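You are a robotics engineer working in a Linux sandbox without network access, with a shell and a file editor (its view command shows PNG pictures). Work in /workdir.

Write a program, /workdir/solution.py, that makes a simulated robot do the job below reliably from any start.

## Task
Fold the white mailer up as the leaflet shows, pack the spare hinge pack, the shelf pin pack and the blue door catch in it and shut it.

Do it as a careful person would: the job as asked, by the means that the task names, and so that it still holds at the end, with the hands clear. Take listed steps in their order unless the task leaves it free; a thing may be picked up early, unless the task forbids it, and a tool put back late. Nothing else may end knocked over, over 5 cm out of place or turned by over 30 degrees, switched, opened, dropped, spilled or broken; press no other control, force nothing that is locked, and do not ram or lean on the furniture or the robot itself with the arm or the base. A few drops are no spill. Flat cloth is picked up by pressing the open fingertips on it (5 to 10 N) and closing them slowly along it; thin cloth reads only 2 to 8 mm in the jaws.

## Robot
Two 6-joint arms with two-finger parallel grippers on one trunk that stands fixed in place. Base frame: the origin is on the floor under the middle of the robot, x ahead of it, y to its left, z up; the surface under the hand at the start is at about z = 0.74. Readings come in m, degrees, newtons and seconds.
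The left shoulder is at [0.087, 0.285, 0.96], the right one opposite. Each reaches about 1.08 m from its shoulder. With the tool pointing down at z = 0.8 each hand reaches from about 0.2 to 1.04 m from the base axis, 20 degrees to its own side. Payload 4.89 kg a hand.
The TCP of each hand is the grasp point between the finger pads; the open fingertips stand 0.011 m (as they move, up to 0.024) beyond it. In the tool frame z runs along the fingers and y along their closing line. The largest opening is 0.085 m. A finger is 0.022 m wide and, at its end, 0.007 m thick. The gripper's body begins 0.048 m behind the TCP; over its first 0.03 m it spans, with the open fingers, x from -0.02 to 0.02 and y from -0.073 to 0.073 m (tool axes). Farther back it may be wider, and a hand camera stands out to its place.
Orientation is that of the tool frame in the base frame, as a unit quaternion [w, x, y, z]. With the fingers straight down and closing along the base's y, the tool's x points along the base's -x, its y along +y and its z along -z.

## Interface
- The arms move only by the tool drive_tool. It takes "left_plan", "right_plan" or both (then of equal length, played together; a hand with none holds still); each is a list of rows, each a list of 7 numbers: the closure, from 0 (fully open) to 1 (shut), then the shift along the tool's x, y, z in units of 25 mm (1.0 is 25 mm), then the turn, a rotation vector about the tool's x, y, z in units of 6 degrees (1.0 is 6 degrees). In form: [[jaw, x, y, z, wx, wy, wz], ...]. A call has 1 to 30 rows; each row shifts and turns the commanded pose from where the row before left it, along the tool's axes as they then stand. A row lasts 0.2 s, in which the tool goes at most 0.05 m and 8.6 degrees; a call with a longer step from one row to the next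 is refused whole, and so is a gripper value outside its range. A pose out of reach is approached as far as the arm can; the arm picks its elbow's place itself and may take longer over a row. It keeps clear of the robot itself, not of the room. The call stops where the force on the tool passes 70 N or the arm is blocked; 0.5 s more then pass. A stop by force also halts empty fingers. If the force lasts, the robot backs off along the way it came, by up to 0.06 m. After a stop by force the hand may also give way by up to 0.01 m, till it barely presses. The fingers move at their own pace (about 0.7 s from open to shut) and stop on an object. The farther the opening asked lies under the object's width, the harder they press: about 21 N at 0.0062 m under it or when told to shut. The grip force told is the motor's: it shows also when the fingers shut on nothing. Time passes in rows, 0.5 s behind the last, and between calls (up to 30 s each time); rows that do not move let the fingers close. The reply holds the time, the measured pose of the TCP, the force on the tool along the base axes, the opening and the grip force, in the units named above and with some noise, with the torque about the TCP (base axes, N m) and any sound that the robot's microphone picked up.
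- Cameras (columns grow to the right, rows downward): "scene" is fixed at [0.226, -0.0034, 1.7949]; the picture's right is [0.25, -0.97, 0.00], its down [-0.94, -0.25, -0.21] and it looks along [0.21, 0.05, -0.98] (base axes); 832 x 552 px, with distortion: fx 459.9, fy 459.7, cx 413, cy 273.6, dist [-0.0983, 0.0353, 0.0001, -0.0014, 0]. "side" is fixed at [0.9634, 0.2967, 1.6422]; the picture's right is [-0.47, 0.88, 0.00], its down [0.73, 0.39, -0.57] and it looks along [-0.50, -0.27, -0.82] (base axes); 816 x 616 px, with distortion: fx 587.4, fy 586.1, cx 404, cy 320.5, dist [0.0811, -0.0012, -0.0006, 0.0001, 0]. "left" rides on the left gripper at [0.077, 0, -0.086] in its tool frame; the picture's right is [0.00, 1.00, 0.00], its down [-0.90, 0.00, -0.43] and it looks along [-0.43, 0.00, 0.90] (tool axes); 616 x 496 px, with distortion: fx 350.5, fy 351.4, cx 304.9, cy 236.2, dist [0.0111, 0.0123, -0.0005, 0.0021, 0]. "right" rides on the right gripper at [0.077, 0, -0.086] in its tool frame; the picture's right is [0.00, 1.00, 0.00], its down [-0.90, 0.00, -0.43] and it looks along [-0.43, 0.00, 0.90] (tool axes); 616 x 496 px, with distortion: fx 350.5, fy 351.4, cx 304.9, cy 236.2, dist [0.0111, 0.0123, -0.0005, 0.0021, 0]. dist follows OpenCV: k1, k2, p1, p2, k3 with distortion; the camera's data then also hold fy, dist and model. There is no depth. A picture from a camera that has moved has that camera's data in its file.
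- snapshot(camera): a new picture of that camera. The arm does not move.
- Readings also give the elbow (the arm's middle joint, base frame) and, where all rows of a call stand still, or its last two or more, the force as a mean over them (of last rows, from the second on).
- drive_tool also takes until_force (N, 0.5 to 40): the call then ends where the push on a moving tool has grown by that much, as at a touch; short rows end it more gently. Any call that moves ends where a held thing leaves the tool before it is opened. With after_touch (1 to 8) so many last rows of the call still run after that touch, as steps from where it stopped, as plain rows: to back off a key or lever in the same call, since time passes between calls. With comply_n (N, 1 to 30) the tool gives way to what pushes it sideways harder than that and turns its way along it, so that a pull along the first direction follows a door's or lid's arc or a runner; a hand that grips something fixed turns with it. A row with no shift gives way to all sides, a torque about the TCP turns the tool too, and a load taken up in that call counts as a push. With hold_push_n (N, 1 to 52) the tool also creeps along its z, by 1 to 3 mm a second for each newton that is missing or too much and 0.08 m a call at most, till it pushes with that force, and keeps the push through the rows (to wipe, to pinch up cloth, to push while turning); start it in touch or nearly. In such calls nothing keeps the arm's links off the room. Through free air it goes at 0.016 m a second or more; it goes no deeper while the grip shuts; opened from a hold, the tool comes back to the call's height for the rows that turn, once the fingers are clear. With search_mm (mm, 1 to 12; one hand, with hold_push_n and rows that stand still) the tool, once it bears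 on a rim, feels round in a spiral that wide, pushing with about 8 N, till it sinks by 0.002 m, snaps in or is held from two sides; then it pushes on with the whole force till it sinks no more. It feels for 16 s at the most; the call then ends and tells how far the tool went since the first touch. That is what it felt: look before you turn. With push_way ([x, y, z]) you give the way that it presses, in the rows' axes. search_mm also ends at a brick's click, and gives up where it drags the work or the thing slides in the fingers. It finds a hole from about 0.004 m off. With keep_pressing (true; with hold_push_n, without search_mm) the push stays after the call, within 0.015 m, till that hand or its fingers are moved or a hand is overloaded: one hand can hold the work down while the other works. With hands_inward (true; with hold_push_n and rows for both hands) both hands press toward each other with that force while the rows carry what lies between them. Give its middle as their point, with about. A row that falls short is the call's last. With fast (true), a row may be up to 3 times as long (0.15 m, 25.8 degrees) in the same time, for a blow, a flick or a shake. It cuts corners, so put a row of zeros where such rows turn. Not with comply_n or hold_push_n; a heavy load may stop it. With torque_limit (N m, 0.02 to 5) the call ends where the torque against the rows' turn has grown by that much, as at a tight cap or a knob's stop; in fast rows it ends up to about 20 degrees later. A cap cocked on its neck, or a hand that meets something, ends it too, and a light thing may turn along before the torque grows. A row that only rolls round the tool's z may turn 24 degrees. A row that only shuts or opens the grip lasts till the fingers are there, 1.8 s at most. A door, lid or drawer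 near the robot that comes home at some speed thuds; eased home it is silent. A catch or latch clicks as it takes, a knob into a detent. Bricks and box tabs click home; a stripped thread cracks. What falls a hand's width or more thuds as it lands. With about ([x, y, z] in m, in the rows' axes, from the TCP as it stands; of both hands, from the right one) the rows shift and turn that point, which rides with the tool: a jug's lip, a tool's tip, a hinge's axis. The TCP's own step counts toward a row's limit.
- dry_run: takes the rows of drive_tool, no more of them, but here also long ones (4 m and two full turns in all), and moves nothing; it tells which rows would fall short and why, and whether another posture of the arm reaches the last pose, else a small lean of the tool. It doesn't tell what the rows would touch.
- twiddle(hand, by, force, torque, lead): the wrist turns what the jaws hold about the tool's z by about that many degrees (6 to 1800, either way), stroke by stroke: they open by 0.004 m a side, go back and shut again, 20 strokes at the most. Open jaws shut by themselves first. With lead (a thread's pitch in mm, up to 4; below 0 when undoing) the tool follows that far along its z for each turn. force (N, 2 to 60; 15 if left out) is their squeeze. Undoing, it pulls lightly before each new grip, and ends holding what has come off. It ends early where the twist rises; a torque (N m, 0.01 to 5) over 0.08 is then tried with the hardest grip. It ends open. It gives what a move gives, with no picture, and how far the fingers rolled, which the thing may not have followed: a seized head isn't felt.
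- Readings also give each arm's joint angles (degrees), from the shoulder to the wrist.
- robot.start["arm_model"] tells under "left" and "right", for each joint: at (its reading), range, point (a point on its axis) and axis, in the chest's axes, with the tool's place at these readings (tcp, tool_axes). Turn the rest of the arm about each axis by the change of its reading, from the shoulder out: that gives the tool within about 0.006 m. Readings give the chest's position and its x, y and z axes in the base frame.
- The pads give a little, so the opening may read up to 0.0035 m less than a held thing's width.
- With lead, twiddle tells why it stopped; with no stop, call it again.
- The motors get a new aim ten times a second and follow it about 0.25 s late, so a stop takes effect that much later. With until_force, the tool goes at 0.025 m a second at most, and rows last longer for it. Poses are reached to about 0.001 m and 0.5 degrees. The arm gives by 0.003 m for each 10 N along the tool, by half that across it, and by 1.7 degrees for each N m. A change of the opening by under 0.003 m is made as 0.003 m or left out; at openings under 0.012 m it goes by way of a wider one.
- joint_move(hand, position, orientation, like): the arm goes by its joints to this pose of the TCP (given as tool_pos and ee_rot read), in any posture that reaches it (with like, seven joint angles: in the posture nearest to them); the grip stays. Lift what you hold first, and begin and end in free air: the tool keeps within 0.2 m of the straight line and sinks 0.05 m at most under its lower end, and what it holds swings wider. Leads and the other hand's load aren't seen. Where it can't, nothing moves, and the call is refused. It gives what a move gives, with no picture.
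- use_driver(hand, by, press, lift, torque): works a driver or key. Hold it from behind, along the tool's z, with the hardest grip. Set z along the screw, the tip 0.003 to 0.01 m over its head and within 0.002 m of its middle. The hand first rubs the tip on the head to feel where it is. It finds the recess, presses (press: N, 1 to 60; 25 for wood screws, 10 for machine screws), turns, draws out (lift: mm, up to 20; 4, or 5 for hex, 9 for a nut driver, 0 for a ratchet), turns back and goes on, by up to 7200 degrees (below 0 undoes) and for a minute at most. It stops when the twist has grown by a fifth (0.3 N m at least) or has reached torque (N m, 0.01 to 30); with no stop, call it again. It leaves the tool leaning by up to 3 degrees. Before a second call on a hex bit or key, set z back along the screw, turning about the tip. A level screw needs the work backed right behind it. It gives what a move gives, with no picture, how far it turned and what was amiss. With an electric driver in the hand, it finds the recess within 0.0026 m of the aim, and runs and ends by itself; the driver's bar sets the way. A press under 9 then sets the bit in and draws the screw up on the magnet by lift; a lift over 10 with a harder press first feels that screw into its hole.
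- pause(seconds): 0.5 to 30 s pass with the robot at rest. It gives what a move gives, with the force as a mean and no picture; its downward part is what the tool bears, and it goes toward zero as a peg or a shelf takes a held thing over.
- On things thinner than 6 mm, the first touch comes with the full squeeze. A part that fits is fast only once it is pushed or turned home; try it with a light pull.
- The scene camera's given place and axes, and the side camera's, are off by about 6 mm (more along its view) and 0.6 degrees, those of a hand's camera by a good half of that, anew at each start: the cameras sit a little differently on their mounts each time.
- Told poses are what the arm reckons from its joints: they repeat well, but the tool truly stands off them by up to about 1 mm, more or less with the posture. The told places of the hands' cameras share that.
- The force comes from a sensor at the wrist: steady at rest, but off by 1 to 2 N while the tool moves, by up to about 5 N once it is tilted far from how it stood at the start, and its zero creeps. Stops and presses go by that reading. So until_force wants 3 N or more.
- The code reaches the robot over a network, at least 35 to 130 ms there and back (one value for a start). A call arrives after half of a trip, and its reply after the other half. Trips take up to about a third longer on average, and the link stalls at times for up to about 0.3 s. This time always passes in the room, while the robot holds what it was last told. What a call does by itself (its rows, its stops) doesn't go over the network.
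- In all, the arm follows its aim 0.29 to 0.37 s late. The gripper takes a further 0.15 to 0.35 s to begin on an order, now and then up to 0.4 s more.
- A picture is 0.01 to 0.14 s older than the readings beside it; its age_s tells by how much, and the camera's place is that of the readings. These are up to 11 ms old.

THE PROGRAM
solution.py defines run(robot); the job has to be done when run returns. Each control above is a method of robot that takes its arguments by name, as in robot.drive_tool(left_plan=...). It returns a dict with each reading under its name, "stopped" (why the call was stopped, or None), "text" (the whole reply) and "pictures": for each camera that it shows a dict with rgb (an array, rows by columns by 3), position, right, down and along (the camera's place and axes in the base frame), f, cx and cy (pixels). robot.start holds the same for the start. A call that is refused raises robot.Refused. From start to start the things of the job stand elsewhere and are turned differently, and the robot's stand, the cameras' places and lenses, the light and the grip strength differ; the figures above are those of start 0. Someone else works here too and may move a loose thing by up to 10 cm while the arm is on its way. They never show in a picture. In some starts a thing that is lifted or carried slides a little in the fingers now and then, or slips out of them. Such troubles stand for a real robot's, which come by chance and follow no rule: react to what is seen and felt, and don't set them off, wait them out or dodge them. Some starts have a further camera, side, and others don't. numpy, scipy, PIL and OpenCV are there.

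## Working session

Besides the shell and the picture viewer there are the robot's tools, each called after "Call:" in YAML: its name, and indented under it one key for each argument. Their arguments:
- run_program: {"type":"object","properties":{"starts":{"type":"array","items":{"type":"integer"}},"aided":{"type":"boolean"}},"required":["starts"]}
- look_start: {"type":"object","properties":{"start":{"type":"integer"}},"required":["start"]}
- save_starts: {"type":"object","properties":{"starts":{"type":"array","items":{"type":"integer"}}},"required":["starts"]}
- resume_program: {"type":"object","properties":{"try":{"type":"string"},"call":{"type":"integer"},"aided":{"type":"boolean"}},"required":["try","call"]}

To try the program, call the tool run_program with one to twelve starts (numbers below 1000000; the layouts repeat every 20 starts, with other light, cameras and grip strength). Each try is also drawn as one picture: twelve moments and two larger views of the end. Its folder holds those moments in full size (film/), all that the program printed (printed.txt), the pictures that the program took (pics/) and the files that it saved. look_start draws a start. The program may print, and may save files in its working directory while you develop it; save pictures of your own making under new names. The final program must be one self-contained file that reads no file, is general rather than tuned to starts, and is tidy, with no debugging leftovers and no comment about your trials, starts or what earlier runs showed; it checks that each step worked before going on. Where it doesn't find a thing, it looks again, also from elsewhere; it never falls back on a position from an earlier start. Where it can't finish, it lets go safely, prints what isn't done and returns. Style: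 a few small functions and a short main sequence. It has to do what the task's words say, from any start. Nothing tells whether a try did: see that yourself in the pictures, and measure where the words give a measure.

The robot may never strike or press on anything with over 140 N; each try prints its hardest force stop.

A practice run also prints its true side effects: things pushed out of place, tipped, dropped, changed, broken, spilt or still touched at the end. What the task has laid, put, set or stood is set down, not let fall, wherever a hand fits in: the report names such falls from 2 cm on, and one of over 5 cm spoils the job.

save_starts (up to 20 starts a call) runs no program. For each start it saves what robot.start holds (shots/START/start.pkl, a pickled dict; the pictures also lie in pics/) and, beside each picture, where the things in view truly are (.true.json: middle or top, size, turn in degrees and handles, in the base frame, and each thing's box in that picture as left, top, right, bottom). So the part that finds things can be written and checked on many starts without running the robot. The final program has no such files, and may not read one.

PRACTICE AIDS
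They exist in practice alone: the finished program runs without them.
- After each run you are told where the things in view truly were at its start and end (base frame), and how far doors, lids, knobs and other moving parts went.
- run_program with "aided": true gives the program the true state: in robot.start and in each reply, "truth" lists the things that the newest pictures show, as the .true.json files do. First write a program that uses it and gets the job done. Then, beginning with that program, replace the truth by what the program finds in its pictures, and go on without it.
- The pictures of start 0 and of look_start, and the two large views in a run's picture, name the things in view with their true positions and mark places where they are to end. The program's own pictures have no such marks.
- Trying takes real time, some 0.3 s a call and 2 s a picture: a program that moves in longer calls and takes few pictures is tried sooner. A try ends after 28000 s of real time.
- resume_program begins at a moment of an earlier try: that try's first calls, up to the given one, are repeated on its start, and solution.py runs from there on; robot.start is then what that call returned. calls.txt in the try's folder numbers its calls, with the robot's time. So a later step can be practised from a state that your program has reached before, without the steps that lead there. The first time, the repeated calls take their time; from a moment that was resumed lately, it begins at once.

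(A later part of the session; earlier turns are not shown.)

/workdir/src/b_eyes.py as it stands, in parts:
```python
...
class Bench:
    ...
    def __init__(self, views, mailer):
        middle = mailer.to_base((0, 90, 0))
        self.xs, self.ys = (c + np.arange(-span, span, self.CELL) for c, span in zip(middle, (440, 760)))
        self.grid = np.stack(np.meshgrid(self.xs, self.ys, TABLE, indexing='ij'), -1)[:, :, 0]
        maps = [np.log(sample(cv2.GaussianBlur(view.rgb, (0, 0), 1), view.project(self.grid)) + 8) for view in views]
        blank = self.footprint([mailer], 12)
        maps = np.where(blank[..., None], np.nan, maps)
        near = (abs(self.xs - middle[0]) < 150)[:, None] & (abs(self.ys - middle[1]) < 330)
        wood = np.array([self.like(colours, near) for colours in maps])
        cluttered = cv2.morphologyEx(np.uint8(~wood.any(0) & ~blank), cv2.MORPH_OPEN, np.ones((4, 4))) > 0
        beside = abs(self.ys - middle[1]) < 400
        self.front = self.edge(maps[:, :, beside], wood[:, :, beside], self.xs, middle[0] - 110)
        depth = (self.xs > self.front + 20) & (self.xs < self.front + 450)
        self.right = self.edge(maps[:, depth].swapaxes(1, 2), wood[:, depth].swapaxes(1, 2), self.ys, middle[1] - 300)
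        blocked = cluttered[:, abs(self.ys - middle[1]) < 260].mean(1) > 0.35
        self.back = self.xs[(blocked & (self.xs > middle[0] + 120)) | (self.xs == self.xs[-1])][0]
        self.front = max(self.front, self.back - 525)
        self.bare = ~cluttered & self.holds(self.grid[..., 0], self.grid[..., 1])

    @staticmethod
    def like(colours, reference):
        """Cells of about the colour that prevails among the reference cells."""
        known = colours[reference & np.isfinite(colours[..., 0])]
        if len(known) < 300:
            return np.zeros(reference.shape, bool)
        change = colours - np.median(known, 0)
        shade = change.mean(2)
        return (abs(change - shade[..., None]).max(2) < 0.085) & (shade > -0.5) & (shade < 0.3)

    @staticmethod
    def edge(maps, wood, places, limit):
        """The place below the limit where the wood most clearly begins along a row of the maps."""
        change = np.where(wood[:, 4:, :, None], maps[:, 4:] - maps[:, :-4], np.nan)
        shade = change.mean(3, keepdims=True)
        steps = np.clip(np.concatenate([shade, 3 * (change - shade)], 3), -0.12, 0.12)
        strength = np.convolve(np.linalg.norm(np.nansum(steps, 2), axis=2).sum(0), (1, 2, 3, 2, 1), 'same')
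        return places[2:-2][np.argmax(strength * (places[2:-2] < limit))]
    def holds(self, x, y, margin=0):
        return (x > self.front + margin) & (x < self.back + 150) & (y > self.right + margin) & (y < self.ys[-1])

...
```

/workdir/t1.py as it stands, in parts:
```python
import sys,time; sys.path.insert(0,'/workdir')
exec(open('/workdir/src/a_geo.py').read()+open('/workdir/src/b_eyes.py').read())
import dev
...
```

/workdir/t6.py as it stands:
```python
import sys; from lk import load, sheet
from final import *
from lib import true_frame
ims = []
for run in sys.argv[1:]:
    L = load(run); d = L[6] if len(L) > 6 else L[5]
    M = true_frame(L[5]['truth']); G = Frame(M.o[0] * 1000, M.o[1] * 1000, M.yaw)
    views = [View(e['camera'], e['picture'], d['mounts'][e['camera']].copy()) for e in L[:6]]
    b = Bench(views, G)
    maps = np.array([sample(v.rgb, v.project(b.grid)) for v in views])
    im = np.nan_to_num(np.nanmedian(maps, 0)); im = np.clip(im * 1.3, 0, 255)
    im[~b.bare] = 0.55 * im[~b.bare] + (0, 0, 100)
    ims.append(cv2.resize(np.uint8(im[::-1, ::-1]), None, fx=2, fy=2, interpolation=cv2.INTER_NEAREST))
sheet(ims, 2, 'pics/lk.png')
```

View /workdir/pics/lk.png

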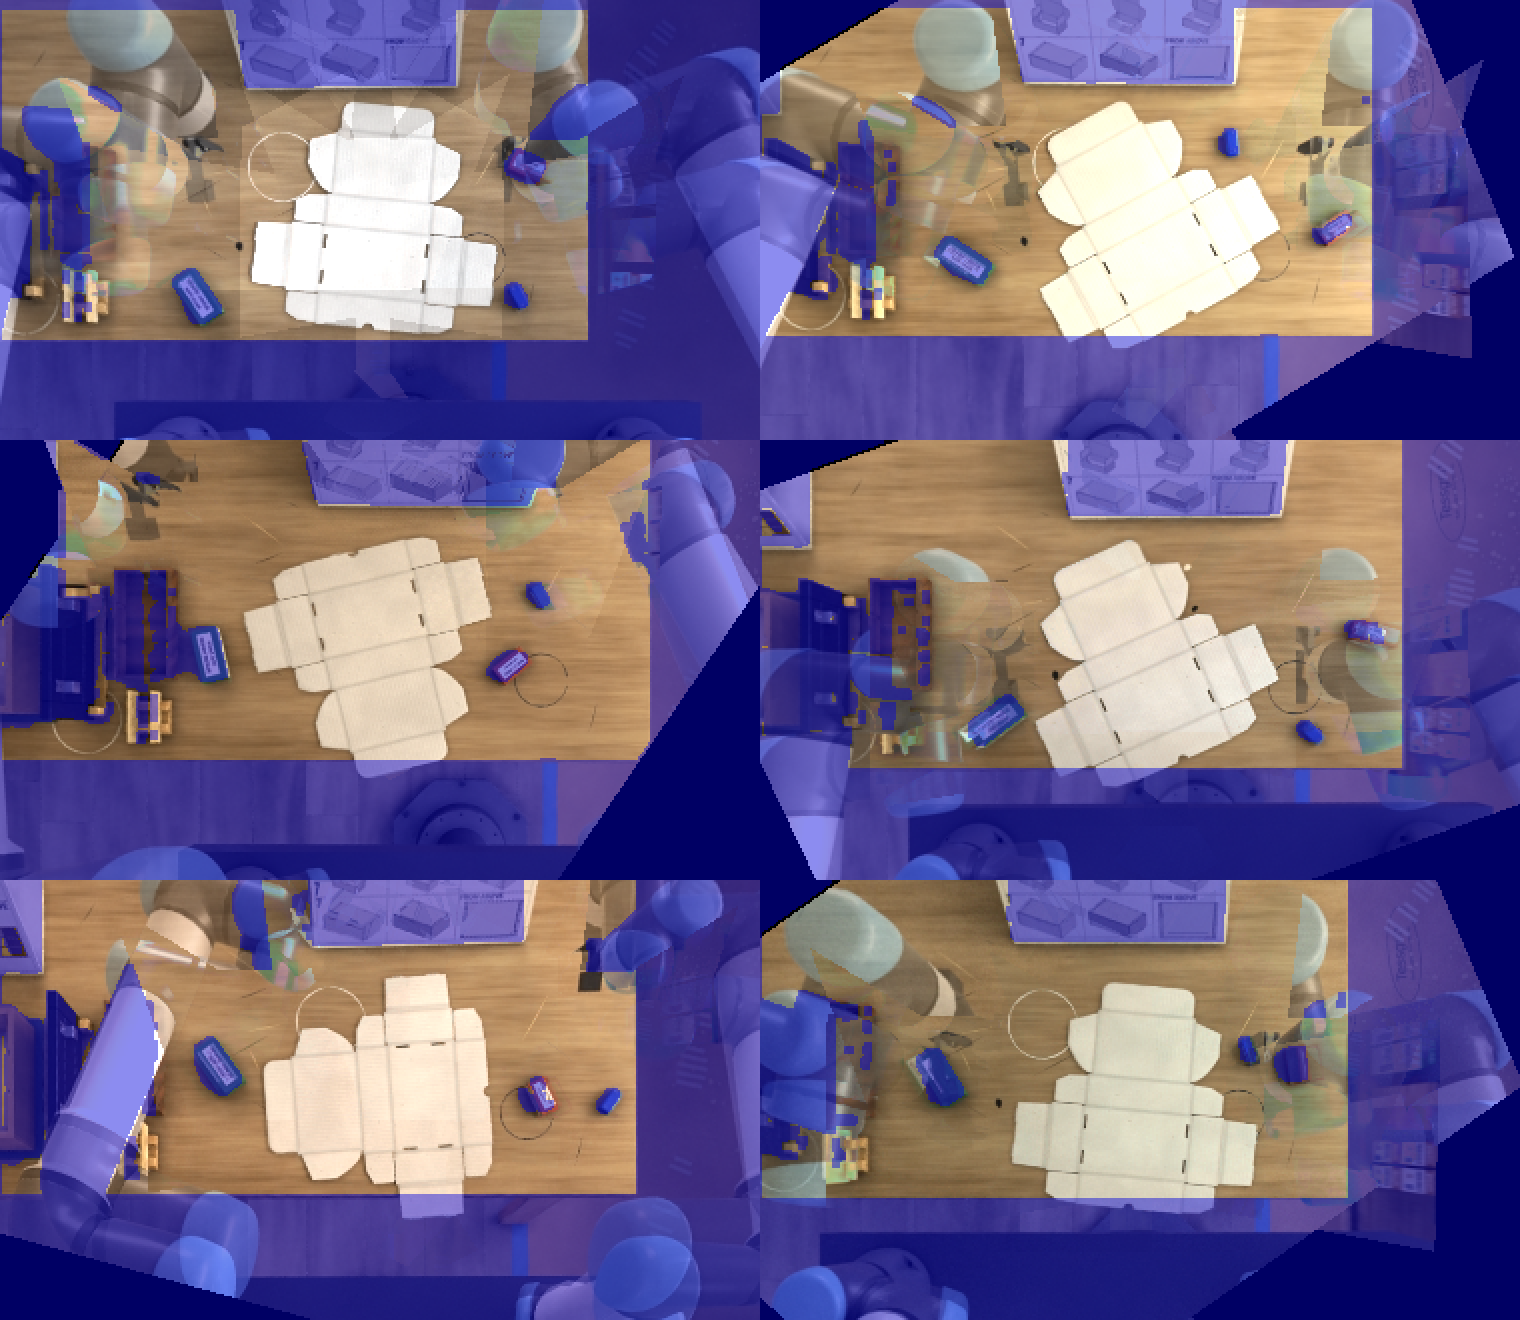

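```bash
cd /workdir && python3 - <<'EOF'
p='src/b_eyes.py'; s=open(p).read()
s=s.replace("""        self.bare = ~cluttered & self.holds(self.grid[..., 0], self.grid[..., 1])
""","""        self.clutter = ~np.any([self.plain(colours, like, blank) for colours, like in zip(maps, wood)], 0)
        self.bare = ~self.clutter & self.holds(self.grid[..., 0], self.grid[..., 1])
""")
s=s.replace("""    @staticmethod
    def edge(maps""","""    @staticmethod
    def plain(colours, wood, blank):
        \"\"\"Wide patches of even wood; thin marks do not count against it, the edges of wooden things do.\"\"\"
        shade = cv2.medianBlur(np.nan_to_num(colours.mean(2)), 5)
        even = cv2.morphologyEx(shade, cv2.MORPH_GRADIENT, np.ones((3, 3))) < 0.14
        even = (even & (cv2.medianBlur(np.uint8(wood), 5) > 0)) | (cv2.dilate(np.uint8(blank), np.ones((7, 7))) > 0)
        return cv2.morphologyEx(np.uint8(even), cv2.MORPH_OPEN, np.ones((13, 13)))

    @staticmethod
    def edge(maps""")
open(p,'w').write(s)
EOF
./build >/dev/null; python3 t6.py 034_start{0,2,9,16,123,246} 2>/dev/null; python3 -c "
import cv2; i=cv2.imread('pics/lk.png'); cv2.imwrite('pics/lk.png', cv2.resize(i,None,fx=.75,fy=.75,interpolation=cv2.INTER_AREA))"
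```

```text
(no output)
```

View /workdir/pics/lk.png

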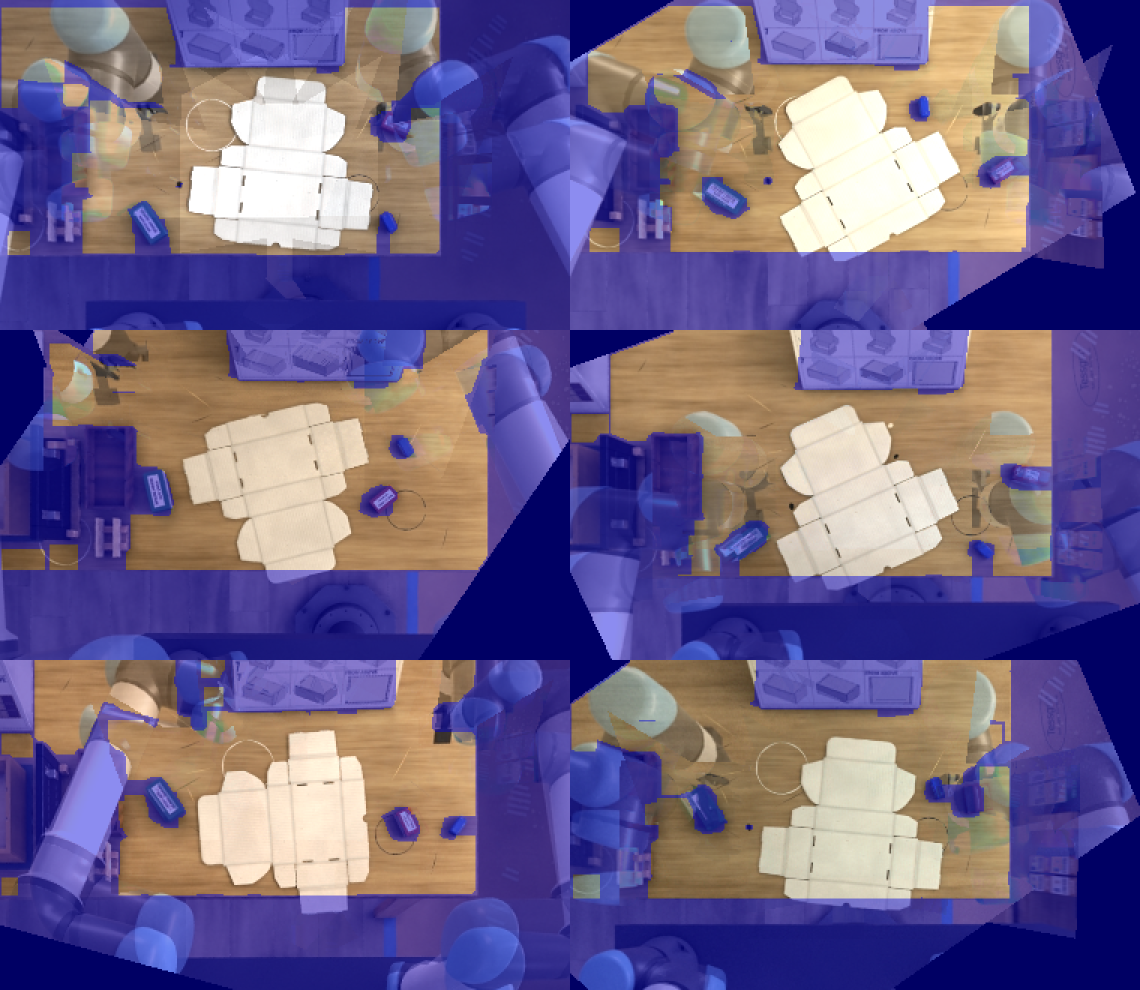

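```bash
cd /workdir && grep -B6 -A14 "q=0.18" runs/034_start16/log.txt | cut -c1-150; grep -c "confirm would" runs/034_start*/log.txt; cat mock2.py | head -70
```

```text
[154] 276s raise_back_wall l B=88 Lbe=-26 Rbe=-26
[155] 277s lift<stand_back r
[156] 282s stand_back<survey l r
    fit survey q=0.75 d=2.1
== survey @159 frame 382 17 -69.0 err -0.0 -1.3 0.30 
[160] 287s slide_mailer<bring_to_place l tuck=66 M(106,-12,-2,t0)
    fit confirm q=0.18 d=76.8
    confirm would fail
[162] 288s slide_mailer<bring_to_place lF1,-2,17
[163] 291s slide_mailer<bring_to_place lF-0,-3,11 B=83 M(131,66,-22,t0)
[164] 292s slide_mailer<bring_to_place l
[165] 297s stand_back<survey l r M(102,-17,-1,t0)
    fit survey q=0.10 d=23.4
== survey @168 frame 509 3 -86.1 err -86.0 16.8 4.86 tuck:50/65
[169] 302s slide_mailer<bring_to_place l M(-0,-0,-0,t0)
    fit confirm q=0.78 d=1.7
[171] 304s slide_mailer<bring_to_place lF-3,-2,18
[172] 306s slide_mailer<bring_to_place lF6,-0,15 M(-75,18,-2,t0)
[173] 307s slide_mailer<bring_to_place l  STOP stopped in row 2 (left hand): the held thing left the tool; the commanded p
[174] 308s slide_mailer<bring_to_place l
[175] 313s stand_back<survey l r M(26,2,-3,t0)
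runs/034_start0/log.txt:0
runs/034_start123/log.txt:0
runs/034_start16/log.txt:1
runs/034_start2/log.txt:0
runs/034_start246/log.txt:0
runs/034_start9/log.txt:0
"""kinematic mock for the final-form program: python3 mock2.py START [x y back]"""
import sys,os,copy,traceback
sys.path.insert(0,'/workdir'); os.environ['MOCK']='1'
import numpy as np, dev, geo, lib, mock
from mock import Mock,Rot
from scipy.spatial import cKDTree
S={'__file__':'/workdir/final.py'}
exec(compile(open('/workdir/final.py').read(),'/workdir/final.py','exec'),S)
Frame=S['Frame']; FAST=os.environ.get('FAST')
XE=[283,273,436,314,422,395,229,324,368,344,371,371,385,337,320,269,229,232,297,371]
PLAY={'crease_tuck':'tuck','raise_back_wall':'tuck lid B Lbe Rbe Lwing Rwing','raise_front_wall':'F Lfe Rfe','fold_ears':'#be #fe','square_walls':'F #wing','lock_side':'#iw #wt #ow','fold_wing':'#wing','shut_lid':'lid tuck Lwing Rwing Lwt Low Liw Lfe'}
class M2(Mock):
    def stack(s): return [f for f in traceback.extract_stack() if f.filename.endswith('final.py')]
    def reply(s,**k):
        r=Mock.reply(s,**k); names=[f.name for f in s.stack()]
        for h in s.kin:
            if 'press' in names: r[h+'_contact_force']=[0,0,40]; r[h+'_tool_pos']=list(s.P[h][0])
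            elif 'pry' not in names: r[h+'_contact_force']=[0,0,0]; r[h+'_tool_pos']=list(s.P[h][0])
            if 'pinch' in names: r[h+'_gripper_width']=0.003
        if 'roll_side_wall' in names: r['text']='click' if s.calls%3==0 else ''
        return r
    def bad(s,h,q,e):
        rng=s.kin[h].rng; return e>1e-3 or (q<rng[:,0]+3).any() or (q>rng[:,1]-3).any() or q[2]>156 or abs(np.sin(np.radians(q[4])))<0.2
    def dry_run(s,**k):
        (key,plan),=k.items(); h=key[:-5]; p,R=s.P[h]; q=s.q[h].copy()
        for r in np.array(plan):
            for t in range(8):
                p=p+R@(Rot.from_rotvec(np.radians(r[4:]*6*t/8)).as_matrix().T@r[1:4])*0.025/8; R=R@Rot.from_rotvec(np.radians(r[4:]*6/8)).as_matrix(); q,e=s.kin[h].ik(p,R,q)
                if s.bad(h,q,e): return {'text':'would fall short'}
        return {'text':'every row is in reach'}
    def drive_tool(s,left_plan=None,right_plan=None,**kw):
        s.calls+=1; s.moving=[h for h,p in (('left',left_plan),('right',right_plan)) if p]; N=len(left_plan or right_plan); assert 1<=N<=30
        if left_plan and right_plan: assert len(left_plan)==len(right_plan)
        worst={}; said=[]; st=s.stack(); where='<'.join(f'{f.name}:{f.lineno}' for f in st[::-1] if f.name not in('move','run'))[:60]
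        for i in range(N):
            for h,plan in (('left',left_plan),('right',right_plan)):
                if not plan: continue
                r=np.array(plan[i]); p,R=s.P[h]
                assert 0<=r[0]<=1 and np.linalg.norm(r[1:4])*0.025<=0.05 and np.linalg.norm(r[4:])*6<=8.6,r
                d=R@r[1:4]*[1,1,0]
                if np.linalg.norm(d)>0.05: s.dir[h]=d/np.linalg.norm(d)
                s.P[h]=(p+R@r[1:4]*0.025,R@Rot.from_rotvec(np.radians(r[4:]*6)).as_matrix()); s.w[h]=0.085*(1-r[0])
                q,e=s.kin[h].ik(*s.P[h],s.q[h]); jump=np.abs(q-s.q[h]).max(); s.q[h]=q
                if (s.bad(h,q,e) or jump>35) and h not in said: said.append(h); print('REACH',where,'row',i,h,q.round(0),round(e,4),round(jump))
            if FAST!='2':
                for key,d,what in s.gaps2([f.name for f in st]):
                    if d<worst.get(key,(1e9,))[0]: worst[key]=(d,i,what)
        s.t+=0.2*N+0.7
        bad=[f"{k}={v[0]:.0f}@{v[1]}{v[2]}" for k,v in worst.items() if v[0]<{'hands':6,'table':4,'arms':0,'leaflet':12,'card':3}[k.split()[0]]]
        if bad: print('NEAR',where,'|',', '.join(bad).replace('card ','').replace('left ','l.').replace('right ','r.'))
        return s.reply()
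    def gaps2(s,names):
        import lib2
        job=s.job; N=lib2.NOM; N['b']=None
        if not FAST and 'slide_mailer' not in names or (not FAST and not s.sliding()):
            N['b']=type('B',(),{'M':lib.Frame(job.frame.x/1e3,job.frame.y/1e3,job.frame.yaw)}); N['ang']={lib.SHORT[k]:v for k,v in job.angles.items() if k in lib.SHORT}
            key=next((n for n in names[::-1] if n in PLAY),None); N['play']=PLAY[key].replace('#','R' if s.side>0 else 'L').split() if key and 'hold' not in names else []
        out=s.gaps()
        for h in s.moving:
            Q=np.vstack(list(geo.hand_points(*s.P[h],s.w[h]).values()))*1e3; L=s.links(h)*1e3
            for P,r in ((Q,0),(L,50)):
                z=P[:,2]-740; d=np.maximum((job.bench.back+0.36*np.minimum(z,265)-P[:,0])*0.94,z-265) if job.bench else [99]
                out.append(('leaflet '+h,np.min(d)-r,''))
        return out
    def sliding(s): return min(s.P[h][0][2] for h in s.moving)<0.79
def main(n,place=None):
    m=M2(n); m.side=1; Job=S['Job']; T=dev.truth(n); G=lib.true_frame(T); J={}
    class B: pass
    def find_blank(job):
        m.job=job; job.frame=Frame(G.o[0]*1e3,G.o[1]*1e3,G.yaw); views=[S['View'](c,m.start['pictures'][c],mt) for c,mt in job.mounts.items()]
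```

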